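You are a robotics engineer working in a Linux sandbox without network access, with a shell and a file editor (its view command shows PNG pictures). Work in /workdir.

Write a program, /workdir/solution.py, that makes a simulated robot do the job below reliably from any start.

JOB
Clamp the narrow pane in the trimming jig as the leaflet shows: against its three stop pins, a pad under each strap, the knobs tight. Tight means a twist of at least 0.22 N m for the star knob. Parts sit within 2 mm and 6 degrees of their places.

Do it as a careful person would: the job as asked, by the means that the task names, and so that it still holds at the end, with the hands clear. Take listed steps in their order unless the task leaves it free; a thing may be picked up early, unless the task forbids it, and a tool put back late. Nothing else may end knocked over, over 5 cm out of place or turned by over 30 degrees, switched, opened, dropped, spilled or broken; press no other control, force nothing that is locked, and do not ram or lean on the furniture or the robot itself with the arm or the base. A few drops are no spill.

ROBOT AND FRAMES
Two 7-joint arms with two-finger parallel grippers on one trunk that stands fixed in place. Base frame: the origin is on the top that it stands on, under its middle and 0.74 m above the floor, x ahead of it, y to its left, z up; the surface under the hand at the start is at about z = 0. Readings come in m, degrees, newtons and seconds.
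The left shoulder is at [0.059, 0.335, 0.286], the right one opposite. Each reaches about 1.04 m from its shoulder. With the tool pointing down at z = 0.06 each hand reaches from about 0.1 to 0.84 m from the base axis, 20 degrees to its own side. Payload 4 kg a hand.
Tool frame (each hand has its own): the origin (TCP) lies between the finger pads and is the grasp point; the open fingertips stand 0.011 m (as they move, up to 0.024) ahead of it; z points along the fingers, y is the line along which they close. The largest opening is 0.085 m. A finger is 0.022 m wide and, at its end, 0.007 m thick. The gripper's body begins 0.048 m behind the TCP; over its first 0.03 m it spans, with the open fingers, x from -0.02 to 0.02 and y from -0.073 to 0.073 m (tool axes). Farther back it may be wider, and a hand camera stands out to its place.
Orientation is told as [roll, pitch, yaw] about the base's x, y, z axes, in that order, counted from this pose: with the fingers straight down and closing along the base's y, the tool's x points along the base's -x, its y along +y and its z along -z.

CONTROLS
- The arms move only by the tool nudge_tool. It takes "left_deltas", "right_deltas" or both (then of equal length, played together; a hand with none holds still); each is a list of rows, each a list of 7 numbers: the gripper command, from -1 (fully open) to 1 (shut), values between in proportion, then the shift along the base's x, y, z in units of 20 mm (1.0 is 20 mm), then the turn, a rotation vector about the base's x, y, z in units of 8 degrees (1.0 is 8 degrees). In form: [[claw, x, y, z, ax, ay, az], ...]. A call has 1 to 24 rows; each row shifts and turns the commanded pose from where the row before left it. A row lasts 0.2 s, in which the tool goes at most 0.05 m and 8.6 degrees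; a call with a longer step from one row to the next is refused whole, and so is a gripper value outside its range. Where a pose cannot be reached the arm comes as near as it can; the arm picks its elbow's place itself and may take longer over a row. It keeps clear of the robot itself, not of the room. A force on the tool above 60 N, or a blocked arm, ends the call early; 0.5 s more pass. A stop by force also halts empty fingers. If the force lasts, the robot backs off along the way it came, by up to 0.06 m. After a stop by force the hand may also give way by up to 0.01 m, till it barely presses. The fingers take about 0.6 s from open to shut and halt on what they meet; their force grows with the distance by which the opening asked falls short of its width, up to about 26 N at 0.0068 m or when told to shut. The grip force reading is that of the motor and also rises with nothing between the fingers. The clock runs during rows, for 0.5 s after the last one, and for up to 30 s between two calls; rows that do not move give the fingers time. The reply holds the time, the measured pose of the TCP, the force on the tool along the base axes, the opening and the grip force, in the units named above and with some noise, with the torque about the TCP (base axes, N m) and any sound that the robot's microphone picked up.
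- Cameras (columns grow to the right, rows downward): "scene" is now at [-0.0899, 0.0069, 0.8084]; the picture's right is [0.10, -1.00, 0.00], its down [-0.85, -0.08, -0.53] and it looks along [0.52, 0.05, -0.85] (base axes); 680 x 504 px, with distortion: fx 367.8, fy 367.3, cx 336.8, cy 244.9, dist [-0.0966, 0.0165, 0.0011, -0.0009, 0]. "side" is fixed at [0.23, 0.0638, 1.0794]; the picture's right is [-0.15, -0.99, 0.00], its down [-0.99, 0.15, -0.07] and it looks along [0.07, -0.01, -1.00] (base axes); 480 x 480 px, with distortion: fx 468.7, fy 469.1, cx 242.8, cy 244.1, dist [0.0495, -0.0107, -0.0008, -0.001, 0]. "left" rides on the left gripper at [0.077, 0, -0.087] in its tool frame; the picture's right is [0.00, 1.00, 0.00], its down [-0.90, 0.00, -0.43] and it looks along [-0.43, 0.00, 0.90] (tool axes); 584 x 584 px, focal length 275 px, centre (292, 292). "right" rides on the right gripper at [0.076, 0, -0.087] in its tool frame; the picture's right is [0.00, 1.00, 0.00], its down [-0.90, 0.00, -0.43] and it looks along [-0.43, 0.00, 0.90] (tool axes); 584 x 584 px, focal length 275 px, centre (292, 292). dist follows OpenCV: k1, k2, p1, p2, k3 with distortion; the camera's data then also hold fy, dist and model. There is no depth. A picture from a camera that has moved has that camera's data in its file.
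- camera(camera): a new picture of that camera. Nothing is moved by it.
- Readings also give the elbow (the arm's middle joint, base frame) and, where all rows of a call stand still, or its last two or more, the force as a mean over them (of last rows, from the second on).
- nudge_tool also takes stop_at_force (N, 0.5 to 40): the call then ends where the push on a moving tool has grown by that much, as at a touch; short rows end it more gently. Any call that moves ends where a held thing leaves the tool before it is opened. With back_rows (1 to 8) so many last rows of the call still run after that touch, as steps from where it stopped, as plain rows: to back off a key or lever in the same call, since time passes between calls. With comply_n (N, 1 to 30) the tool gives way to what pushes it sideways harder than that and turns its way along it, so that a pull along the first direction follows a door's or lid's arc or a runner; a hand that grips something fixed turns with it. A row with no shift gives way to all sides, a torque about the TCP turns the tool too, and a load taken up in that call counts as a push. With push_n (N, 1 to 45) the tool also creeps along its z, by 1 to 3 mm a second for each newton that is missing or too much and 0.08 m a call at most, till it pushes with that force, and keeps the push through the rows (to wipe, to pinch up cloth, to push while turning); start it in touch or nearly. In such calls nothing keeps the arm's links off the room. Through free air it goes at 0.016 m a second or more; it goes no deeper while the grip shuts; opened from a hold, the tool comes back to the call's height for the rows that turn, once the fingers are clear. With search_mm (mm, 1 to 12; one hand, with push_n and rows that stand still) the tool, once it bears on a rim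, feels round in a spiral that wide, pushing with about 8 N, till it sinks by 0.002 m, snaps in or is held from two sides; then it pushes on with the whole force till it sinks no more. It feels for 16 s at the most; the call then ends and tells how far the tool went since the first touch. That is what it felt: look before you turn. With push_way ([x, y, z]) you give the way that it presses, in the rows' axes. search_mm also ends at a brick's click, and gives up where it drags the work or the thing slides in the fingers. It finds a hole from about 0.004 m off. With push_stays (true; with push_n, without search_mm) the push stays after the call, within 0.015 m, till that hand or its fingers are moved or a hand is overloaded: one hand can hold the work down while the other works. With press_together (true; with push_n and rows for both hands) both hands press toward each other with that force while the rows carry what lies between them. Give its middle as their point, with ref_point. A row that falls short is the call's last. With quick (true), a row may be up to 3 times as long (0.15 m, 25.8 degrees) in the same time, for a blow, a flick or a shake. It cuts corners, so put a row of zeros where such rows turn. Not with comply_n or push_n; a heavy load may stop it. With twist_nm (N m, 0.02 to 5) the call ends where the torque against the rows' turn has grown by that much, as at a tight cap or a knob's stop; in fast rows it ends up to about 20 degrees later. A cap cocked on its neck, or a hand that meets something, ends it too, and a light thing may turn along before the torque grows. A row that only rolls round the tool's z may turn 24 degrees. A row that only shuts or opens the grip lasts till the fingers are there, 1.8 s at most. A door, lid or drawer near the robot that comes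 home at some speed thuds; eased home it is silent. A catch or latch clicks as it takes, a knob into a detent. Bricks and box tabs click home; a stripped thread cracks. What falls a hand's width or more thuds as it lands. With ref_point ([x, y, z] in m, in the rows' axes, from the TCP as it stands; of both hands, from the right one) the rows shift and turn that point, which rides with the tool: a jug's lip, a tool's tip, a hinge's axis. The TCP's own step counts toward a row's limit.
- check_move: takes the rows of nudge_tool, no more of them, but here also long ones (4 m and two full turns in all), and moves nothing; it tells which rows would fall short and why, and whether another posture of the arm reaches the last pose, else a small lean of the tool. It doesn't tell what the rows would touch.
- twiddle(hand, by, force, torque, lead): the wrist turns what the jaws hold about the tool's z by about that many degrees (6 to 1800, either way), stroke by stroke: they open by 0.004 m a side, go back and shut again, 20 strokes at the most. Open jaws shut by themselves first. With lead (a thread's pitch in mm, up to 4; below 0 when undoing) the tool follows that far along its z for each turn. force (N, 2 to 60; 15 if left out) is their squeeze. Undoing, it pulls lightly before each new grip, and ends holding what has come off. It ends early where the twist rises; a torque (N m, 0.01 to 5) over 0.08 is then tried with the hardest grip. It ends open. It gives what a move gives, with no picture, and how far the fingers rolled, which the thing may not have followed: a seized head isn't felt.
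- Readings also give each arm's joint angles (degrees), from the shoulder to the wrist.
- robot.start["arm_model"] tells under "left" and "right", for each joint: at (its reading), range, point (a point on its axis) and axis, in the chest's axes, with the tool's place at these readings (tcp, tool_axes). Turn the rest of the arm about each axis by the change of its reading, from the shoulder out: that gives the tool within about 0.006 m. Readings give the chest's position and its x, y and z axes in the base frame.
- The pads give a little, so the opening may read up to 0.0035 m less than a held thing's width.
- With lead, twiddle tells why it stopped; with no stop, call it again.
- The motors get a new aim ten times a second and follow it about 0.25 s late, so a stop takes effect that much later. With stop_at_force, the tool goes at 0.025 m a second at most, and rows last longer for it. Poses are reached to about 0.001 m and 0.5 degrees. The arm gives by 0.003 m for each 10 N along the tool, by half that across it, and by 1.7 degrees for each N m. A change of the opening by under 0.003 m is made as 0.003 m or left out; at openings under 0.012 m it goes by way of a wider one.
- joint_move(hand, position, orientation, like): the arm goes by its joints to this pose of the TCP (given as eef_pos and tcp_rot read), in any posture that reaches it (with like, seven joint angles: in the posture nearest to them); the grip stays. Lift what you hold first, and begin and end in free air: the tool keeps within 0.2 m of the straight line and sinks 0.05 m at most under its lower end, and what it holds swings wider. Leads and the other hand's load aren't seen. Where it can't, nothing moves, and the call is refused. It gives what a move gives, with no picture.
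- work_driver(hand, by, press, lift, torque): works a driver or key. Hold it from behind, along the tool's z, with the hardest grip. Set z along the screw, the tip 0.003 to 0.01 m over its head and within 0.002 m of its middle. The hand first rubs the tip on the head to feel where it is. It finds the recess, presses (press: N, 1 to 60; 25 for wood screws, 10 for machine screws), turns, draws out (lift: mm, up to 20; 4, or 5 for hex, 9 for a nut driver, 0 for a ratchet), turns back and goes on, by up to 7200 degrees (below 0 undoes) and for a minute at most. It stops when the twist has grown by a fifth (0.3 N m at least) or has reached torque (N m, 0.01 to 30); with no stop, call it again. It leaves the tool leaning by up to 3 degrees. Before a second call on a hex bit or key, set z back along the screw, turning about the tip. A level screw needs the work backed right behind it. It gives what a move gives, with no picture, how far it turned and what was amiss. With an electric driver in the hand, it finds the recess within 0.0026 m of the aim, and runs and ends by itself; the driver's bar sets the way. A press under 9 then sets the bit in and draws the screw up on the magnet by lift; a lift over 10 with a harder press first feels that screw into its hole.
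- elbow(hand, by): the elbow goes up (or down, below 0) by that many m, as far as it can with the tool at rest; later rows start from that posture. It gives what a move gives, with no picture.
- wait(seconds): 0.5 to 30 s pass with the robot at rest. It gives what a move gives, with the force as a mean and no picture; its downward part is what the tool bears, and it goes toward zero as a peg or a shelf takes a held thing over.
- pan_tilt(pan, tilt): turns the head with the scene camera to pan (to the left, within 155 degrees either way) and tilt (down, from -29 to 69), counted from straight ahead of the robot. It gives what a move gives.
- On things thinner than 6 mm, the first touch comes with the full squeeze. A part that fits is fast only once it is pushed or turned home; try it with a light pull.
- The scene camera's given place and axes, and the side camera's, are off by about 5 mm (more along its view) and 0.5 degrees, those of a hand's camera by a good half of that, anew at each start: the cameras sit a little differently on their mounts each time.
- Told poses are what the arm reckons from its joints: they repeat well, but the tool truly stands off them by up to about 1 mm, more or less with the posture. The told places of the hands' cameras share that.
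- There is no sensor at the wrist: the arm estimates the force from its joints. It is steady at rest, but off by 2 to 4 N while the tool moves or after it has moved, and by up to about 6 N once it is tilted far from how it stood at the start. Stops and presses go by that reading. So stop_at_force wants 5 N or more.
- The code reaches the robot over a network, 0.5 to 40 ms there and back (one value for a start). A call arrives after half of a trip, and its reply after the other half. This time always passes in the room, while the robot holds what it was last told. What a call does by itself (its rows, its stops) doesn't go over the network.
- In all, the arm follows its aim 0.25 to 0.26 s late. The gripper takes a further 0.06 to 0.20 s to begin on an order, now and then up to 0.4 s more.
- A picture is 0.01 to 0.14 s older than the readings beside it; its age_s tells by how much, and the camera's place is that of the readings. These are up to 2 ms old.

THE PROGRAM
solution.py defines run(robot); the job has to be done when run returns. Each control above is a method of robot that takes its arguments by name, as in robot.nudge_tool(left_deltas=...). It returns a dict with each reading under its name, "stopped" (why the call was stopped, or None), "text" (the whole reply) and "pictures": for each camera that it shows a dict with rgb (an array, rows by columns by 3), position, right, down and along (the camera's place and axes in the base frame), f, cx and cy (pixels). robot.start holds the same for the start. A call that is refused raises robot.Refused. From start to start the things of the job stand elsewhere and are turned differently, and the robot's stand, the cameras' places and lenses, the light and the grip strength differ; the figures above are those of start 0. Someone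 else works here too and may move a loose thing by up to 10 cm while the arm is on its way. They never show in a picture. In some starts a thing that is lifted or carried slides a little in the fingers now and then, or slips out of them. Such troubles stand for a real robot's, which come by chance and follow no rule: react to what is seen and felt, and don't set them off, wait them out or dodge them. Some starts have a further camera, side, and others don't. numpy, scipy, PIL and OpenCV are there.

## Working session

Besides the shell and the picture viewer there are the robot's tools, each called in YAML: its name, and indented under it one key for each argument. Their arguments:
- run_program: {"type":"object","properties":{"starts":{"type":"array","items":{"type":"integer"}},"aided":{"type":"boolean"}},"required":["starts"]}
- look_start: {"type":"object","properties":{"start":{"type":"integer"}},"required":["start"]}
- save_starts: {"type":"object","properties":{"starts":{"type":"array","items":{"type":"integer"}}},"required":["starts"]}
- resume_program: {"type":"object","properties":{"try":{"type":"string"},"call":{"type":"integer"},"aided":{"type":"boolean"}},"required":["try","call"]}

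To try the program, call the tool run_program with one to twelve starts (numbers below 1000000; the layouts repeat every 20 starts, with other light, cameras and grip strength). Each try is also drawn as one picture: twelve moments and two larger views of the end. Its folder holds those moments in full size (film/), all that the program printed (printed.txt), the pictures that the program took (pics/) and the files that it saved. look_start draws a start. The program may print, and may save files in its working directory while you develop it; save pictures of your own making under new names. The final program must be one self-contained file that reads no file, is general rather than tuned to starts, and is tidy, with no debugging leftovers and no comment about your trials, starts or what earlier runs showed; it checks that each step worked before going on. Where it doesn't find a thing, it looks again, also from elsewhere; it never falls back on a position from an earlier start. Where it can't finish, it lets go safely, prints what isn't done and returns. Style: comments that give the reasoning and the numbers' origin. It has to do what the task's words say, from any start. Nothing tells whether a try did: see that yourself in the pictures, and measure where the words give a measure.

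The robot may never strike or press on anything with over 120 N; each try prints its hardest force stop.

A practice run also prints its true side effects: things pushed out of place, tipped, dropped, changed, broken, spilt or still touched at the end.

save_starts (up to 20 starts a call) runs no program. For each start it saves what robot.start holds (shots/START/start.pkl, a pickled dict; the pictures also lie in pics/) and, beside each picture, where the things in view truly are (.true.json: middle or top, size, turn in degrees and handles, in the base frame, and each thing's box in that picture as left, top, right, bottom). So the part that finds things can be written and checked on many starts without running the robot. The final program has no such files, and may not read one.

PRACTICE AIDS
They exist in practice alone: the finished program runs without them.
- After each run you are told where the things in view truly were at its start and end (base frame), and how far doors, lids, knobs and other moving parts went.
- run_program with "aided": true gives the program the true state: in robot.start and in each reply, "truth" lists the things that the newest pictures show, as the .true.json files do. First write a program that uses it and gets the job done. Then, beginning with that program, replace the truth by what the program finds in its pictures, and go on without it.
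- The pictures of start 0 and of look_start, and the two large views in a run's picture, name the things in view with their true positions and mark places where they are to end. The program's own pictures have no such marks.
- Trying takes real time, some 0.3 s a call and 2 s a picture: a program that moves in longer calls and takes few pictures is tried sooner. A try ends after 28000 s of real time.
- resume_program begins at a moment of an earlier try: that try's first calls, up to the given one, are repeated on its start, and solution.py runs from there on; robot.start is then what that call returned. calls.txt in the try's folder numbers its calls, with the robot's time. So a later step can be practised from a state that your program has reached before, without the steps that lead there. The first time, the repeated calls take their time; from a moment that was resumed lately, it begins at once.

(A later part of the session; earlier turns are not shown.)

```bash
cd /workdir; ls; cat build.sh; wc -l dev/*.py; cat dev/p1_geom.py dev/p2_models.py
```

```text
all.txt
build.sh
dev
pics
runs
shots
show.py
solution.py
start0
cd /workdir; cat dev/p[1-8]_*.py > solution.py; python3 -c "import ast;ast.parse(open('solution.py').read())"
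    23 dev/base.py
    25 dev/g1.py
     6 dev/g2.py
    50 dev/g3.py
    16 dev/g4.py
    44 dev/g5.py
    24 dev/g6.py
     5 dev/ld.py
    44 dev/models0.py
    21 dev/mont.py
   214 dev/p1_geom.py
   232 dev/p2_models.py
   376 dev/p3_view.py
    74 dev/p4_arm.py
   110 dev/p5_hand.py
   305 dev/p6_world.py
   203 dev/p7_job.py
    25 dev/p8_dev.py
    45 dev/replay.py
    13 dev/t1.py
    38 dev/t_detect.py
    13 dev/zoom.py
  1906 total
import collections
import functools
import itertools

import cv2
import numpy as np
from scipy.spatial import ConvexHull
from scipy.spatial.transform import Rotation

# ----------------------------------------------------------------------------
# Poses.  Lengths are mm and angles degrees everywhere; a pose is a 4x4 matrix.
# ----------------------------------------------------------------------------
EX, EY, EZ = np.eye(3)


def unit(v):
    v = np.asarray(v, float)
    return v / np.maximum(np.linalg.norm(v, axis=-1, keepdims=True), 1e-12)


def wrap(angle, period=360.0):
    return (angle + period / 2) % period - period / 2


def pose(place=(0, 0, 0), turn=(0, 0, 0)):
    """The pose at a place, turned by a rotation vector."""
    T = np.eye(4)
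    T[:3, :3] = cv2.Rodrigues(np.radians(np.array(turn, float)))[0]
    T[:3, 3] = place
    return T


def flat(x, y, z=0.0, yaw=0.0):
    return pose((x, y, z), (0, 0, yaw))


def raised(T, dz):
    return flat(0, 0, dz) @ T


def inv(T):
    out = np.eye(4)
    out[:3, :3] = T[:3, :3].T
    out[:3, 3] = -T[:3, :3].T @ T[:3, 3]
    return out


def apply(T, points):
    return np.asarray(points, float) @ T[:3, :3].T + T[:3, 3]


def turn_of(R):
    return np.degrees(Rotation.from_matrix(R[:3, :3]).as_rotvec())


def axis_turns(angles, axis):
    """Rotation matrices about "z" or "y"."""
    c, s = np.cos(np.radians(angles)), np.sin(np.radians(angles))
    i, j = (0, 1) if axis == "z" else (2, 0)
    R = np.tile(np.eye(3), (len(angles), 1, 1))
    R[:, i, i], R[:, j, j], R[:, j, i], R[:, i, j] = c, c, s, -s
    return R


def heading(v):
    return np.degrees(np.arctan2(v[1], v[0]))


def angle_between(a, b):
    return np.degrees(np.arccos(np.clip(unit(a) @ unit(b), -1, 1)))


def lean_of(tool):
    """How far a tool is from pointing straight down."""
    return angle_between(tool[:3, 2], -EZ)


def norm(v):
    return float(np.linalg.norm(v))


# ----------------------------------------------------------------------------
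# Shapes: convex solids (for hiding and for clearance) and the edges they show.
# ----------------------------------------------------------------------------
def corners(xs, ys, zs):
    return np.array(list(itertools.product(xs, ys, zs)), float)


def ring(radius, z, centre=(0, 0), count=24):
    a = np.arange(count) * 2 * np.pi / count
    return np.c_[centre[0] + radius * np.cos(a), centre[1] + radius * np.sin(a), np.full(count, float(z))]


class Solid:
    """A convex body: its corners, the planes that bound it, and a wire of points on its skin."""

    def __init__(self, points, spacing=4.0):
        self.points = np.asarray(points, float)
        hull = ConvexHull(self.points)
        self.planes = hull.equations[np.unique(hull.equations.round(3) + 0.0, axis=0, return_index=True)[1]]
        pairs = {tuple(sorted(pair)) for face in hull.simplices for pair in itertools.combinations(face, 2)}
        wire = np.vstack([np.linspace(a, b, int(norm(b - a) / spacing) + 2) for a, b in self.points[list(pairs)]])
        self.wire = np.vstack([self.points, wire[np.unique((wire / spacing).round(), axis=0, return_index=True)[1]]])
        self.low, self.high = self.points.min(0), self.points.max(0)

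    def moved(self, T):
        out = object.__new__(Solid)
        out.points, out.wire = apply(T, self.points), apply(T, self.wire)
        out.low, out.high = out.points.min(0), out.points.max(0)
        normals = self.planes[:, :3] @ T[:3, :3].T
        out.planes = np.c_[normals, self.planes[:, 3] - normals @ T[:3, 3]]
        return out

    def gap(self, points):
        """How far points are outside (a lower bound; below 0 inside)."""
        return (points @ self.planes[:, :3].T + self.planes[:, 3]).max(-1)

    def hides(self, points, eye, grow=0.0):
        """Which sight lines from the points to the eye pass through the body."""
        start = points @ self.planes[:, :3].T + self.planes[:, 3] - grow
        slope = self.planes[:, :3] @ eye + self.planes[:, 3] - grow - start
        cross = -start / np.where(np.abs(slope) < 1e-9, 1e-9, slope)
        enter = np.where(slope < -1e-9, cross, 0).max(1, initial=0)
        leave = np.where(slope >= -1e-9, cross, 1).min(1, initial=1)
        return enter < leave


def clearance(solids, others, enough):
    """The least gap between two sets of solids, counted up to enough."""
    least = enough
    for a, b in itertools.product(solids, others):
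        if max((a.low - b.high).max(), (b.low - a.high).max()) < least:
            least = min(least, a.gap(b.wire).min(), b.gap(a.wire).min())
    return least


def rod(a, b, radius):
    """An eight-sided prism round the capsule from a to b."""
    way = unit(np.subtract(b, a))
    side = unit(np.cross(way, EX if abs(way[0]) < 0.9 else EY))
    rim = ring(radius * 1.05, 0, count=8) @ np.array([side, np.cross(way, side), way])
    return Solid(np.vstack([a + rim - 0.4 * radius * way, b + rim + 0.4 * radius * way,
                            a - radius * way, b + radius * way]), 25.0)


class Shape:
    """Solids and sample points on edges.  An edge has a way (its tangent) and the
    normals of its two faces; the outline of a cylinder is kept as axis and radius."""

    def __init__(self, spacing=2.0):
        self.spacing = spacing
        self.solids = []
        self.rows = np.zeros((0, 15))

    def add(self, points, ways, face_a, face_b, weight, radius=0.0, outline=False):
        rows = np.zeros((len(points), 15))
        rows[:, 0:3], rows[:, 3:6], rows[:, 6:9], rows[:, 9:12] = points, unit(ways), face_a, face_b
        rows[:, 12:] = weight, radius, outline
        self.rows = np.vstack([self.rows, rows])

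    def _along(self, a, b):
        a, b = np.asarray(a, float), np.asarray(b, float)
        count = max(1, int(norm(b - a) / self.spacing + 0.27))
        return a + np.outer((np.arange(count) + 1.0) / (count + 1), b - a), b - a

    def line(self, a, b, face_a=EZ, face_b=EZ, weight=1.0):
        self.add(*self._along(a, b), face_a, face_b, weight)

    def loop(self, points, side=None, weight=1.0, face=EZ):
        """A level, anticlockwise polygon; side +1 if its walls face out, -1 if in."""
        for a, b in zip(points, np.roll(points, -1, 0)):
            self.line(a, b, face, face if side is None else side * unit(np.cross(b - a, EZ)), weight)

    def circle(self, radius, z, centre=(0, 0), face=EZ, wall=False, weight=1.0, count=24, outline=False):
        out = ring(1, 0, count=count)
        self.add(ring(radius, z, centre, count), np.cross(EZ, out), face, out if wall else face, weight, 0, outline)

    def flank(self, radius, z0, z1, centre=(0, 0), weight=1.0):
        for side in (-1, 1):
            self.add(*self._along((*centre, z0), (*centre, z1)), EZ, EZ, weight, side * radius)

    def body(self, points, weight=1.0, foot=0.3):
        """A polyhedron with all its edges.  Those at its foot count less, since the
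        shadow that gathers there blurs them."""
        solid = Solid(points, 2 * self.spacing)
        self.solids.append(solid)
        on = np.abs(solid.points @ solid.planes[:, :3].T + solid.planes[:, 3]) < 0.02
        low = solid.points[:, 2] < solid.points[:, 2].min() + 0.02
        for i, j in itertools.combinations(range(len(on)), 2):
            faces = solid.planes[on[i] & on[j], :3]
            if len(faces) == 2 and weight:
                self.line(solid.points[i], solid.points[j], *faces, weight * (foot if low[i] and low[j] else 1))

    def fill(self, *points):
        self.solids.append(Solid(np.vstack(points)))

    def placed(self, T):
        return [solid.moved(T) for solid in self.solids]

    def edges(self, eye):
        """Edge points and ways as seen from an eye (shape's frame), and which face it."""
        points, ways, radius = self.rows[:, :3], self.rows[:, 3:6], self.rows[:, 13:14]
        sight = eye - points
        across = sight - ways * (sight * ways).sum(1, keepdims=True)
        cos = np.minimum(np.abs(radius) / np.maximum(np.linalg.norm(across, axis=1, keepdims=True), 1e-6), 1)
        across = unit(across)
        points = points + np.abs(radius) * cos * across + radius * np.sqrt(1 - cos ** 2) * np.cross(ways, across)
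        a, b = ((unit(sight) * self.rows[:, k:k + 3]).sum(1) > 0.02 for k in (6, 9))
        return points, ways, np.where(self.rows[:, 14] > 0, a ^ b, a | b) | (radius[:, 0] != 0)


def rectangle(x0, x1, y0, y1, z):
    return np.array([(x0, y0, z), (x1, y0, z), (x1, y1, z), (x0, y1, z)], float)


# ----------------------------------------------------------------------------
# The kit.  Sizes are those of the jig and its parts, measured on the real things;
# the places are those of the leaflet's view from above.  The jig's frame has its
# origin on the plate under the middle of the clamped pane, x towards the studs.
# ----------------------------------------------------------------------------
PLATE = 20.0                                        # height of the plate over the bench
HOLES = [(0.0, 84.3), (-36.3, 50.0), (-36.3, -50.0)]  # pane's half size + pin's radius + 0.3
STUDS = [(44.0, 45.0), (44.0, -45.0)]
STUD_TOP = 47.0
SHANK = 14.0                                        # length of a pin's shank
GLASS = 7.5                                         # the glass's top over the pane's underside
HEEL = GLASS + 12.0                                 # pad's top, level with the heel blocks' seats
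STRAP_TOP = HEEL + 12.0
THREAD = STUD_TOP - 6.0                             # a knob drops this far before its thread takes
PITCH = 1.25                                        # M8


def jig_shape():
    shape = Shape(4.0)
    shape.body(corners((-75, 95), (-125, 125), (-PLATE, 0)), foot=0.05)
    shape.loop(rectangle(-69.9, -58.1, -34.9, 34.9, 0))  # name plate
    for hole in HOLES:
        shape.circle(5.0, 0, hole, count=16)
        shape.circle(8.4, 0, hole)                       # bush
    for bolt in itertools.product((-61, 81), (-111, 111)):
        shape.fill(ring(9.5, 0, bolt, 8), ring(9.5, 7, bolt, 8))
    shape.spacing = 2.5
    for stud in STUDS:
        y = stud[1]
        shape.fill(ring(3.8, 0, stud, 12), ring(3.8, STUD_TOP, stud, 12))
        shape.flank(3.7, 0, STUD_TOP, stud)
        shape.fill(corners((66, 88), (y - 17, y + 17), (0, HEEL)))
        for x, out in ((66.1, -EX), (88, EX)):
            shape.line((x, y - 12, HEEL), (x, y + 12, HEEL), out, EZ, 0.5)
            shape.line((x, y - 17, 0), (x, y + 17, 0), out, out, 0.5)
        for side in (-1, 1):                             # cheeks of the heel block
            wall = y + side * 16.9
            shape.fill(corners((66, 88), (wall, wall - side * 4), (0, 26)))
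            shape.line((66, wall, 26), (88, wall, 26), side * EY, EZ)
            shape.line((66, wall, 0), (88, wall, 0), side * EY, side * EY, 0.5)
            for x, out in ((66.1, -EX), (88, EX)):
                shape.line((x, wall, 0), (x, wall, 26), out, side * EY)
    return shape


def pin_shape():
    """Origin at the shank's end.  The bare shank mirrors the bench, so it counts less."""
    shape = Shape(1.4)
    shape.fill(ring(9, SHANK, count=16), ring(9, 33, count=16), ring(8, 34, count=16))
    shape.fill(ring(4.7, 0, count=8), ring(4.7, SHANK, count=8))
    shape.flank(8.8, SHANK, 33)
    shape.circle(8.8, 33.1, wall=True, count=36, outline=True)
    shape.circle(8.8, SHANK + 0.4, face=-EZ, wall=True, count=36)
    shape.flank(4.7, 1, SHANK, weight=0.5)
    shape.circle(4.5, 0.5, face=-EZ, wall=True, weight=0.2)
    return shape


def pane_shape():
    shape = Shape(3.0)
    shape.body(corners((-27, 27), (-75, 75), (0, 10.2)))
    shape.loop(rectangle(-21, 21, -69, 69, 10.2), weight=0.7)
    return shape


def pad_shape():
    shape = Shape(1.5)
    shape.body(corners((-13.95, 13.95), (-19.95, 19.95), (0.1, 11.8)))
    return shape


def strap_shape():
    """Origin under the hole, x towards the heel; the nose tapers from above."""
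    shape = Shape(2.0)
    profile = [(-52.9, 0), (39.9, 0), (39.9, 11.9), (-30.4, 11.9), (-52.9, 4.5)]
    shape.body([(x, y, z) for x, z in profile for y in (-10.95, 10.95)])
    shape.circle(4.6, 11.9, count=32)
    shape.circle(4.6, 0, face=-EZ, count=32)
    return shape


def knob_shape():
    """Origin under the hub, a lobe along x."""
    shape = Shape(2.0)
    a = np.arange(72) * np.pi / 36
    radius = 15.9 + 1.65 * np.cos(6 * a) + 0.15 * np.cos(12 * a)
    star = np.c_[radius * np.cos(a), radius * np.sin(a), 0 * a]
    ways = np.roll(star, -1, 0) - np.roll(star, 1, 0)
    for z, face in ((21.2, EZ), (9.2, -EZ)):
        shape.add(star + z * EZ, ways, face, unit(np.cross(ways, EZ)), 1.0, outline=True)
    shape.circle(4.1, 22.0, count=32)
    shape.circle(4.1, 0.0, face=-EZ)
    shape.circle(8.0, 0.0, face=-EZ, wall=True, weight=0.5)
    for k in range(3):
        bar = [(x * k_, y * m, z) for x, y in ((17.3, 1.5), (12.2, 7)) for k_ in (-1, 1) for m in (-1, 1) for z in (9.2, 21.2)]
        shape.fill(apply(flat(0, 0, 0, 60 * k), bar))
    shape.fill(ring(8, 0, count=12), ring(8, 9, count=12))
    return shape


def block_shape():
    shape = Shape(4.0)
    shape.body(corners((-22, 22), (-75, 75), (0, 20)))
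    for y in BLOCK_HOLES:
        shape.circle(5.0, 20, (0, y), count=12)
    return shape


def leaflet_shape():
    """An A3 sheet on an easel, leaning back by 30 degrees; origin at the middle of its foot."""
    shape = Shape(12.0)
    shape.solids.append(Solid([(x, y, z) for x, z in ((0, 0), (193, 0), (160, 265), (153, 265))
                               for y in (-212, 212)], 12.0))
    sheet = np.array([(0, -212, 1), (0, 212, 1), (153, 212, 265), (153, -212, 265)], float)
    for a, b in zip(sheet, np.roll(sheet, 1, 0)):
        shape.line(a, b, unit((-265, 0, 153)), unit((-265, 0, 153)))
    return shape


BLOCK_HOLES = (-50.0, 0.0, 50.0)
JIG, LEAFLET = jig_shape(), leaflet_shape()


class Rest:
    """A way in which a part can lie.  T takes the part to a frame on the ground under
    its coloured bulk, whose half sizes are half; period is its symmetry about the vertical."""

    def __init__(self, name, turn, middle, half, period):
        self.name, self.half, self.period = name, np.array(half[:2], float), period
        self.height = half[2]
        self.T = flat(0, 0, self.height) @ pose(turn=turn) @ pose(-np.array(middle, float))


# A way to hold a part: a point of it and an axis along which the jaws close there, its width,
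# how far the fingertips reach down past the point, and a cost for the less sure ways.
Grip = collections.namedtuple("Grip", "point axis width bite cost")


class Kind:
    """A kind of part.  tint(a, b, light) picks its pixels from their red-green ratio,
    green-blue ratio and brightness, each as a logarithm relative to the bench's wood,
    which takes out the light and the camera's cast; grey parts can't be told from the
    jig that way.  halfway are the attitudes (rotation vectors) in which a part is put
    down when one grip can't turn it upright: it stays so, or topples upright."""

    def __init__(self, name, shape, tint, rests, grips=(), halfway=(), grey=False):
        self.name, self.shape, self.tint, self.rests = name, shape, tint, rests
        self.grips, self.halfway, self.grey = grips, halfway, grey


SPOKES = ring(1, 0, count=12)
PIN = Kind(
    "stop pin", pin_shape(), lambda a, b, light: a > 0.52,
    [Rest("upright", (0, 0, 0), (0, 0, 24), (9, 9, 24), 0),
     Rest("on its side", (0, 90, 0), (0, 0, 24), (10, 9, 9), 360),
     Rest("upside down", (180, 0, 0), (0, 0, 24), (9, 9, 10), 0)],
    # The higher grip keeps a leaning finger's corner off the plate.
    [Grip((0, 0, z), axis, 18, 7.5, cost) for z, cost in ((24, 0), (28, 1)) for axis in SPOKES[:6]],
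    90 * SPOKES)
PANE = Kind(
    "pane", pane_shape(), lambda a, b, light: (a + b < -0.25) | (light < -0.7),
    [Rest("upright", (0, 0, 0), (0, 0, 7), (27, 75, 7), 180)],
    [Grip((0, y, 6), EX, 54, 4, abs(y) / 10) for y in (0, -22, 22, -45, 45)], grey=True)
PAD = Kind(
    "pad", pad_shape(), lambda a, b, light: (light > 0.15) & (a + b > -0.36) & (a + b < -0.1),
    [Rest("upright", (0, 0, 0), (0, 0, 11), (14, 20, 11), 180),
     Rest("on its side", (0, 90, 0), (-13, 0, 6), (6, 20, 27), 180),
     Rest("on end", (90, 0, 0), (0, 19, 6), (14, 6, 39), 180)],
    # Shallow, so that the fingertips stay over the pane's frame.
    [Grip((0, 0, 6), EX, 28, 1.5, 0), Grip((0, 0, 6), EY, 40, 1.5, 2)])
STRAP = Kind(
    "strap", strap_shape(), lambda a, b, light: (a + b < -0.27) & (light < 0.27),
    [Rest("upright", (0, 0, 0), (-6.5, 0, 10), (46.5, 11, 10), 360),
     Rest("upside down", (180, 0, 0), (-6.5, 0, 2), (46.5, 11, 10), 360),
     Rest("on its side", (90, 0, 0), (-6.5, 9, 6), (46.5, 6, 20), 360),
     Rest("on its side", (-90, 0, 0), (-6.5, -9, 6), (46.5, 6, 20), 360)],
    [Grip((x, 0, 6), EY, 22, 4, abs(x + 3) / 10) for x in (-3, -22, 22)] + [Grip((-3, 0, 6), EZ, 12, -1, 0)],
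    # It topples upright from a roll under 61 degrees, and from a pitch well under 90.
    [(50, 0, 0), (-50, 0, 0), (0, 60, 0), (0, -60, 0)], grey=True)
KNOB = Kind(
    "star knob", knob_shape(), lambda a, b, light: (a > 0.16) & (a < 0.56) & (b > 0.12),
    [Rest("upright", (0, 0, 0), (0, 0, 18), (14, 14, 18), 60),
     Rest("upside down", (180, 0, 0), (0, 0, 14), (14, 14, 8), 60),
     Rest("leaning", (0, 45, 0), (0, 0, 16), (14, 14, 17), 360),
     Rest("leaning", (45, 0, 0), (0, 0, 16), (14, 14, 17), 360),
     Rest("on its side", (0, 90, 0), (0, 0, 15), (6, 15, 17.2), 360),
     Rest("on its side", (90, 0, 0), (0, 0, 15), (15, 6, 17.2), 360)],
    # Every other axis runs between the lobes, where each finger bears on two of them.
    [Grip((0, 0, 15.5), SPOKES[k], 34.4, 7, 1 - k % 2) for k in range(6)],
    90 * SPOKES)
BLOCK = Kind(
    "pin block", block_shape(), lambda a, b, light: (light > 0.17) & (a + b < -0.3),
    [Rest("upright", (0, 0, 0), (0, 0, 19), (22, 75, 19), 180)], grey=True)
KINDS = (BLOCK, PANE, PIN, KNOB, PAD, STRAP)


# ----------------------------------------------------------------------------
# The robot's own body, from its description and from pictures of it.
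# ----------------------------------------------------------------------------
OPEN = 85.0


def tip_reach(opening):
    """How far the fingertips stand ahead of the TCP: they swing on 57 mm links."""
    return np.sqrt(57.15 ** 2 - (opening / 2 - 5.1) ** 2) - 32.6


@functools.lru_cache(None)
def finger_solids(opening):
    tip, y = tip_reach(opening), opening / 2
    links = [(11.0, [(y, tip), (y + 7, tip), (y, tip - 38), (y + 7, tip - 38)]),
             (7.5, [(y + 7, tip - 3), (y + 11.5, tip - 9), (y + 15, tip - 40), (y + 7, tip - 40)]),
             (19.5, [(y + 1, tip - 39), (y + 14, tip - 39), (y + 14, tip - 48), (6, -85), (22, -85)]),
             (14.0, [(y + 13, tip - 39), (y + 31, tip - 43), (y + 32, tip - 54), (66, -90), (30, -90)])]
    return [Solid([(k * x, side * y, z) for y, z in outline for k in (-1, 1)])
            for x, outline in links for side in (-1, 1)]


PALM = Solid(np.vstack([corners((-20, 20), (-30, 30), (-48,)), ring(38, -75, count=12), ring(38, -85, count=12)]), 6.0)
WRIST = [Solid(np.vstack([ring(40, -85, count=12), ring(48, -160, count=12), ring(48, -310, count=12)]), 15.0),
         Solid(corners((35, 96), (-22, 22), (-114, -80)), 10.0),    # hand camera
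         Solid(corners((-56, -30), (-24, 24), (-116, -75)), 10.0),  # box opposite it
         Solid(corners((35, 76), (-49, 49), (-168, -124)), 12.0)]   # the wrist's sensor head
TRUNK = [Solid(np.vstack([ring(62, 0, count=12), ring(62, 95, count=12)]), 15.0),
         Solid(corners((-110, 100), (-27, 27), (70, 122)), 15.0),
         rod(np.array([-10.0, 0, 110]), np.array([-150.0, 0, 520]), 30)]


def hand_solids(opening):
    return finger_solids(int(round(opening))) + [PALM] + WRIST
```

```bash
cd /workdir; cat dev/p3_view.py
```

```text
# ----------------------------------------------------------------------------
# Seeing.  Colour says roughly where a part is; its edges then say exactly.
# ----------------------------------------------------------------------------
class View:
    """A picture with the pose of its camera and the solids that stand in its way."""

    def __init__(self, picture, blockers=()):
        self.rgb = np.asarray(picture["rgb"])[:, :, :3].astype(np.float32)
        self.told = np.eye(4)
        self.told[:3, :3] = Rotation.from_matrix(
            np.array([picture["right"], picture["down"], picture["along"]], float).T).as_matrix()
        self.told[:3, 3] = 1000 * np.array(picture["position"])
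        self.frame = self.told
        self.focal = np.array([picture["f"], picture.get("fy", picture["f"])], float)
        self.centre = np.array([picture["cx"], picture["cy"]], float) - 0.5
        self.dist = np.array(picture.get("dist", np.zeros(5)), float)
        self.blockers = list(blockers)
        self.smooth = cv2.GaussianBlur(self.rgb, (0, 0), 0.7)
        self._maps = {}

    @property
    def eye(self):
        return self.frame[:3, 3]

    def pixels(self, local):
        """Pixels of points given in the camera's frame."""
        xy = local[..., :2] / np.maximum(local[..., 2:], 1e-3)
        if self.dist.any():
            k1, k2, p1, p2, k3 = self.dist[:5]
            x, y = np.clip(xy[..., 0], -1.5, 1.5), np.clip(xy[..., 1], -1.5, 1.5)
            r2 = x * x + y * y
            gain = 1 + r2 * (k1 + r2 * (k2 + r2 * k3))
            xy = np.stack([x * gain + 2 * p1 * x * y + p2 * (r2 + 2 * x * x),
                           y * gain + 2 * p2 * x * y + p1 * (r2 + 2 * y * y)], -1)
        return np.clip(xy * self.focal + self.centre, -9999, 9999)

    def project(self, points):
        return self.pixels(apply(inv(self.frame), points))

    def on_plane(self, uv, z):
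        """Where the sight lines of pixels meet the level plane at height z."""
        lens = np.array([[self.focal[0], 0, self.centre[0]], [0, self.focal[1], self.centre[1]], [0, 0, 1]])
        xy = cv2.undistortPoints(np.array(uv, float).reshape(-1, 1, 2), lens, self.dist).reshape(-1, 2)
        ways = np.c_[xy, np.ones(len(xy))] @ self.frame[:3, :3].T
        return self.eye + ways * ((z - self.eye[2]) / np.minimum(ways[:, 2], -1e-3))[:, None]

    def inside(self, uv, margin=3):
        return ((uv >= margin) & (uv < np.array(self.rgb.shape[1::-1]) - 1 - margin)).all(-1)

    def sees(self, points, others=()):
        ok = self.inside(self.project(points))
        for solid in self.blockers:
            ok &= ~solid.hides(points, self.eye, 0.3)
        for solid in others:
            ok &= ~solid.hides(points, self.eye, -0.3)
        return ok

    def colours(self, uv):
        uv = np.asarray(uv, np.float32)
        grid = uv.reshape(len(uv), -1, 2)
        out = cv2.remap(self.smooth, grid[..., 0], grid[..., 1], cv2.INTER_LINEAR, borderMode=cv2.BORDER_REPLICATE)
        return out.reshape(*uv.shape[:-1], 3)

    def covered(self, solids):
        """The pixels that solids cover."""
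        mask = np.zeros(self.rgb.shape[:2], np.uint8)
        for solid in solids:
            local = apply(inv(self.frame), solid.wire)
            if (local[:, 2] > 5).sum() > 2:
                cv2.fillConvexPoly(mask, cv2.convexHull(self.pixels(local[local[:, 2] > 5]).round().astype(np.int32)), 1)
        return mask > 0

    def sample(self, image, points, outside):
        """The image's values where points fall."""
        uv = self.project(points)
        ok = self.inside(uv, 0)
        at = np.where(ok[..., None], uv + 0.5, 0).astype(int)
        return np.where(ok, image[at[..., 1], at[..., 0]], outside)

    def tints(self):
        """Each pixel's colour relative to the wood (see Kind), and the wood's pixels."""
        log = np.log(self.smooth + 8)
        a, b, light = log[..., 0] - log[..., 1], log[..., 1] - log[..., 2], log[..., 1]
        wood = (a > 0.08) & (a < 0.45) & (b > 0.15) & (b < 0.55) & (light > 3.8)
        for width in (0.1, 0.06):
            if wood.sum() > 500:
                a, b = a - np.median(a[wood]), b - np.median(b[wood])
                wood = (np.abs(a) < width) & (np.abs(b) < width)
        # The light falls off across the bench, so brightness is judged against the wood nearby.
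        level = np.median(light[wood]) if wood.any() else np.median(light)
        share, total = (cv2.GaussianBlur(cv2.resize(image.astype(np.float32), None, fx=0.25, fy=0.25,
                                                    interpolation=cv2.INTER_AREA), (0, 0), 7)
                        for image in (wood, wood * (light - level)))
        return a, b, light - level - cv2.resize(total / (share + 0.01), light.shape[::-1]), wood

    def edge_maps(self, blur):
        """For twelve directions, how surely (0 to 1) an edge runs across each pixel."""
        if blur not in self._maps:
            image = np.log(cv2.GaussianBlur(self.rgb, (0, 0), 1.0) + DARK)
            gx, gy = (cv2.Sobel(image, cv2.CV_32F, a, b, scale=0.125) for a, b in ((1, 0), (0, 1)))
            xx, xy, yy = (gx * gx).mean(2), (gx * gy).mean(2), (gy * gy).mean(2)
            maps = []
            for a in np.arange(12) * np.pi / 12:
                c, s = np.float32(np.cos(a)), np.float32(np.sin(a))
                across = c * c * xx + 2 * c * s * xy + s * s * yy
                strength = np.maximum(across - 3 * (xx + yy - across), 0)
                sure = strength / (strength + FAINT ** 2)
                maps.append(cv2.GaussianBlur(sure, (0, 0), blur) if blur else sure)
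            self._maps[blur] = np.array(maps, np.float16)
        return self._maps[blur]


DARK = 25.0    # grey levels added before taking ratios, so that grain in the dark isn't an edge
FAINT = 0.025  # relative change per pixel at which an edge is half believed; grain gives about 0.008


class Trace:
    """The visible edge points of a shape in a view, each matched to an edge of the picture."""

    def __init__(self, view, shape, T, others=()):
        self.view, self.shape = view, shape
        eye = apply(inv(T), view.eye)
        points, ways, facing = shape.edges(eye)
        keep = np.flatnonzero(facing)
        for solid in shape.solids:
            keep = keep[~solid.hides(points[keep], eye, -0.3)]
        self.possible = shape.rows[keep, 12].sum()
        self.keep = keep[view.sees(apply(T, points[keep]), others)]
        self.points, self.ways, self.weight = points[self.keep], ways[self.keep], shape.rows[self.keep, 12]
        self.uv = view.project(apply(T, self.points))
        self.run = unit(view.project(apply(T, self.points + 0.1 * self.ways)) - self.uv)
        self.normal = self.run[:, ::-1] * (1, -1)

    def match(self, reach):
        """Pick the likeliest edge along each normal, within about reach pixels."""
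        self.offset, self.trust = np.zeros((2, len(self.keep)))
        if len(self.keep):
            steps = np.arange(-2 * int(2 * reach + 2), 2 * int(2 * reach + 2) + 1) * 0.5
            line = self.uv[:, None] + steps[:, None] * self.normal[:, None]
            profile = sum(self.view.colours(line + k * self.run[:, None]) for k in (-1.2, 0, 1.2)) / 3
            slope = np.sqrt(((profile[:, 2:] - profile[:, :-2]) ** 2).mean(2))
            before, at, after = slope[:, :-2], slope[:, 1:-1], slope[:, 2:]
            strength = at / (profile[:, 2:-2].mean(2) + DARK)
            sure = strength ** 2 / (strength ** 2 + FAINT ** 2) * ((at >= before) & (at > after))
            where = steps[2:-2] + 0.25 * (after - before) / np.maximum(2 * at - before - after, 1e-6) * (sure > 0)
            best = (sure * strength ** 0.3 * np.exp(-0.5 * (where / reach) ** 2)).argmax(1)
            rows = np.arange(len(best))
            self.offset, self.trust = where[rows, best], sure[rows, best]
        self.found = self.uv + self.offset[:, None] * self.normal
        return self

    def misfit(self, camera_from_shape, points=None):
        local = apply(camera_from_shape, self.points if points is None else points)
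        return ((self.view.pixels(local) - self.found) * self.normal).sum(1)

    def agreement(self):
        """The weight of the points that lie on an edge of the picture."""
        return float((self.weight * self.trust * np.exp(-0.5 * (self.offset / 0.8) ** 2)).sum())


def robust_step(misfit, weight, x, spread, scale):
    """Gauss-Newton on misfit(x) (pixels) with Cauchy weights; spread is the prior's width about 0."""
    base = misfit(x)
    jacobian = np.stack([(misfit(x + 1e-3 * e) - base) / 1e-3 for e in np.eye(len(x))], 1)
    prior = np.diag(1 / np.asarray(spread, float) ** 2)
    step = np.zeros(len(x))
    for _ in range(4):
        w = weight / (1 + ((base + jacobian @ step) / scale) ** 2)
        step = -np.linalg.solve(jacobian.T @ (jacobian * w[:, None]) + prior, jacobian.T @ (w * base) + prior @ x)
    return x + step


LEVEL = (10, 10, 0, 0, 0, 20)  # how a part that lies on a known level may differ from a guess


def fit(views, shape, T, spread=LEVEL, frame=None, others=(), reaches=(3, 2, 1.2, 1)):
    """Move a shape till its edges lie on those of the pictures.  spread is how far it
    may well go along and about the axes of frame (the base's axes at the shape, if left
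    out).  Returns the pose and the share of its visible edges that the pictures confirm."""
    frame = pose(T[:3, 3]) if frame is None else frame
    start, x = inv(frame) @ T, np.zeros(6)

    def at(x):
        return frame @ pose(x[:3], x[3:]) @ start

    for reach in reaches:
        traces = [Trace(view, shape, at(x), others).match(reach) for view in views]
        cameras = [inv(view.frame) for view in views]
        x = robust_step(lambda x: np.concatenate([t.misfit(c @ at(x)) for t, c in zip(traces, cameras)]),
                        np.concatenate([t.weight * t.trust for t in traces]), x,
                        np.maximum(spread, 1e-4), reach / 2)
    traces = [Trace(view, shape, at(x), others).match(1) for view in views]
    # A shape that is mostly hidden isn't confirmed by the little that shows.
    return at(x), min(t.agreement() / max(t.weight.sum(), 0.4 * t.possible, 1) for t in traces)


def best_move(view, shape, T, moves, others=(), blur=1.5):
    """Of many small moves (4x4, in the base frame), the pose whose edges suit the picture best."""
    trace = Trace(view, shape, T, others)
    some = slice(None, None, len(trace.keep) // 120 + 1)
    if len(trace.keep) < 8:
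        return T, 0.0
    to_camera = inv(view.frame) @ np.asarray(moves) @ T
    uv, ahead = (view.pixels(np.einsum("mij,nj->mni", to_camera[:, :3, :3], points[some]) + to_camera[:, None, :3, 3])
                 for points in (trace.points, trace.points + 0.1 * trace.ways))
    way = np.round(np.arctan2(uv[..., 0] - ahead[..., 0], ahead[..., 1] - uv[..., 1]) * 12 / np.pi).astype(int) % 12
    ok = view.inside(uv, 0)
    at = np.where(ok[..., None], uv + 0.5, 0).astype(int)
    scores = (view.edge_maps(blur)[way, at[..., 1], at[..., 0]] * ok) @ trace.weight[some] / trace.weight[some].sum()
    return moves[scores.argmax()] @ T, float(scores.max())


def plane_moves(frame, xs, ys, turns):
    """Shifts along a frame's x and y with turns about its z, each given as (how far, in what steps)."""
    x, y, turn = (v.ravel() for v in np.meshgrid(
        *(np.linspace(-far, far, 2 * int(np.ceil(far / step)) + 1) for far, step in (xs, ys, turns))))
    moves = np.tile(np.eye(4), (len(x), 1, 1))
    moves[:, :3, :3], moves[:, 0, 3], moves[:, 1, 3] = axis_turns(turn, "z"), x, y
    return frame @ moves @ inv(frame)


def best_patches(view, mask, places, yaws, inner, outer, apart, least, ground=False):
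    """Ground frames where the inner points fall on the mask (0 to 1) and the outer ones
    on wood or other ground, best first and at least apart from each other."""
    if not len(places):
        return []
    a, b, light, _ = view.tints
    bare = (a + b > -0.2) & (a < 0.15) & (light < 0.2) | ground
    beside = np.where(mask > 0, mask, np.where(bare, 0, 0.7))
    scores = []
    for yaw in yaws:
        turn = flat(0, 0, 0, yaw)
        hit, miss = (view.sample(image, places[:, None] + apply(turn, points), 0.4).mean(1)
                     for image, points in ((mask, inner), (beside, outer)))
        scores.append(hit - miss)
    best, yaw = np.max(scores, 0), np.asarray(yaws)[np.argmax(scores, 0)]
    found = []
    while best.max() > least and len(found) < 8:
        top = best.argmax()
        # Small round things score alike over a few places; the middle of those is meant.
        near = np.linalg.norm(places - places[top], axis=1)
        alike = (near < 0.5 * apart) & (best > best[top] - 0.03)
        found.append((flat(*places[alike].mean(0), yaw[top]), best[top]))
        best[near < apart] = -1
    return found


def patch(half, z, margin):
    """Points within a level rectangle, and round it at a margin."""
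    counts = np.clip(np.round(half / 4), 3, 9).astype(int)
    inner = corners(*(np.linspace(-1, 1, n) * max(h - 3, 0.7 * h) for h, n in zip(half, counts)), (z,))
    outer = corners(*(np.linspace(-1, 1, n + 1) * (h + margin) for h, n in zip(half, counts)), (z,))
    return inner, outer[(np.abs(outer[:, :2]) > half + margin - 0.01).any(1)]


def bench_places(step):
    """The part of the bench that the arms can reach."""
    return np.stack(np.meshgrid(np.arange(0.0, 760, step), np.arange(-850.0, 850, step), [0.0]), -1).reshape(-1, 3)


def find_jig(view):
    """The jig is the one large grey patch with wood all round it; its edges tell front from back."""
    a, b, light, wood = view.tints
    mask = np.where(view.covered(view.blockers), 0.4, (a + b < -0.3) & (light < 0.3))
    places = bench_places(8)
    places = places[view.sample(mask, places, 0) > 0.5]
    best = None, 0.0
    for ground, _ in best_patches(view, mask, places, np.arange(-90, 90, 6), *patch(np.array([85, 125]), PLATE, 14), 100, 0.5)[:2]:
        for yaw in (0, 180):
            T = ground @ flat(0, 0, 0, yaw) @ flat(-10, 0, PLATE)
            T, _ = best_move(view, JIG, T, plane_moves(T, (15, 2.5), (15, 2.5), (6, 1.5)))
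            best = max(best, fit([view], JIG, T, (10, 10, 5, 0, 0, 10)), key=lambda found: found[1])
    return best[0] if best[1] > 0.4 else None


def find_leaflet(view):
    """The leaflet is the white sheet that rises from the wood behind the work."""
    a, b, light, wood = view.tints
    hidden = view.covered(view.blockers)
    mask = np.where(hidden, 0.4, np.where(wood, 0.0, np.where((light > 0.1) & (a + b < -0.2), 1.0, 0.6)))
    slope = np.array([0.5, 0, 0.866])
    along = np.linspace(-200, 200, 13)
    inner = np.array([y * EY + 10 * slope for y in along] + [y * EY + s * slope for y in (-200, 200) for s in range(30, 200, 25)])
    outer = np.array([y * EY - 14 * EX for y in along] + [y * EY + s * slope for y in (-228, 228) for s in range(10, 130, 20)])
    places = bench_places(8)
    places = places[(places[:, 0] > 300) & (view.sample(mask, places + 10 * slope, 0) > 0.9)]
    for T, _ in best_patches(view, mask, places, np.arange(-40, 41, 2.5), inner, outer, 400, 0.4)[:1]:
        T, _ = best_move(view, LEAFLET, T, plane_moves(T, (12, 3), (18, 3), (3, 1)))
        return fit([view], LEAFLET, T)[0]
    return None


def find_clutter(view, known):
    """Solids round the blue things (tape roll, tape measure) that share the bench."""
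    a, b, light, _ = view.tints
    blue = ((b < -0.65) & ~view.covered(view.blockers + known)).astype(np.uint8)
    count, _, stats, centres = cv2.connectedComponentsWithStats(cv2.dilate(blue, np.ones((5, 5), np.uint8)))
    spots = [view.on_plane(centres[k], 25)[0] for k in range(1, count) if stats[k, cv2.CC_STAT_AREA] > 60]
    return [Solid(np.vstack([ring(62, z, spot, 12) for z in (0, 70)]), 10.0) for spot in spots if 250 < spot[0] < 900]


class Thing:
    """A part where it was last seen, how well its edges and its colour fitted, and from how far."""

    def __init__(self, kind, rest, T, quality, distance):
        self.kind, self.rest, self.T, self.quality, self.distance = kind, rest, T, quality, distance
        self.score = 0.0

    @property
    def ground(self):
        return self.T @ inv(self.rest.T)

    @property
    def middle(self):
        return apply(self.ground, (0, 0, self.rest.height))

    @property
    def solids(self):
        return self.kind.shape.placed(self.T)


def settle_on_edges(view, kind, rest, middle, yaws, others, floor):
    """Fit a part, lying in one way, whose coloured bulk is seen towards the point middle."""
    sight = middle - view.eye
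    middle = view.eye + sight * (floor + rest.height - view.eye[2]) / sight[2]
    step = max(0.8, 1.2 * norm(sight) / view.focal[0])  # about a pixel
    turns = (9 * bool(rest.period), np.degrees(step / rest.half.max()))
    # Shadows and the fingers shift a patch of colour, most of all along a long part.
    xs, ys = ((max(5, half / 3), step) for half in rest.half)
    grounds = [flat(*middle[:2], floor, yaw) for yaw in yaws]
    tries = sorted((best_move(view, kind.shape, ground @ rest.T, plane_moves(ground, xs, ys, turns), others, 1.0)
                    for ground in grounds), key=lambda found: -found[1])
    spread = (10, 10, 0, 0, 0, 20 * bool(rest.period))
    fits = [fit([view], kind.shape, T, spread, pose(middle), others, (2, 1.2, 1)) for T, _ in tries[:2]]
    return Thing(kind, rest, *max(fits, key=lambda found: found[1]), norm(sight))


def find_parts(view, kind, taken, ground, others, floors):
    """The parts of a kind that a picture shows.  The pixels in taken are accounted for, those
    in ground show something that a part may lie on; others are the solids of all else, and
    floors(kind, rest, point) gives the heights on which a part may stand there."""
    a, b, light, wood = view.tints
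    seen = kind.tint(a, b, light)
    bench = np.zeros(wood.shape, np.uint8)
    solid_wood = cv2.findNonZero(cv2.erode(wood.astype(np.uint8), np.ones((7, 7), np.uint8)) | ground)
    if solid_wood is not None:
        cv2.fillConvexPoly(bench, cv2.convexHull(solid_wood), 1)
    mask = np.where(taken, 0.4, seen).astype(np.float32) * bench
    upright = kind.rests[0]
    places = bench_places(3 if upright.half.max() < 30 else 5)
    places = places[np.linalg.norm((places - view.eye)[:, :2], axis=1) < 1.25 * view.eye[2]]
    near = cv2.dilate((seen & ~taken).astype(np.uint8), np.ones((5, 5), np.uint8)) & bench
    places = places[view.sample(near, places + upright.height * EZ, 0) > 0]
    # What shows against the jig or the block is looked for at their height, on the same sight line.
    sights = view.eye - places - upright.height * EZ
    places += sights * (PLATE / sights[:, 2] * view.sample(ground, places + upright.height * EZ, 0))[:, None]
    yaws = np.arange(0, 180, 7.5 if upright.half.max() > 30 else 15) if upright.period >= 180 else [0]
    things = []
    for place, score in best_patches(view, mask, places, yaws, *patch(upright.half, upright.height, 8),
                                     1.6 * upright.half.min(), 0.45, ground):
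        middle, yaw = apply(place, upright.height * EZ), heading(place[:, 0])
        if any(solid.gap(middle) < 4 for thing in things for solid in thing.solids):
            continue
        options = []
        for rest in kind.rests:
            starts = yaw + np.arange(0, rest.period, 180) if upright.period >= 180 else np.arange(0, rest.period or 1, 18)
            options += [settle_on_edges(view, kind, rest, middle, starts, others, floor) for floor in floors(kind, rest, middle)]
            # Parts mostly lie upright; other ways are tried only where that fits poorly.
            if max(thing.quality for thing in options) > 0.8:
                break
        best = max(options, key=lambda thing: thing.quality + 0.08 * (thing.rest is upright))
        best.score = score
        things.append(best)
    return things
```

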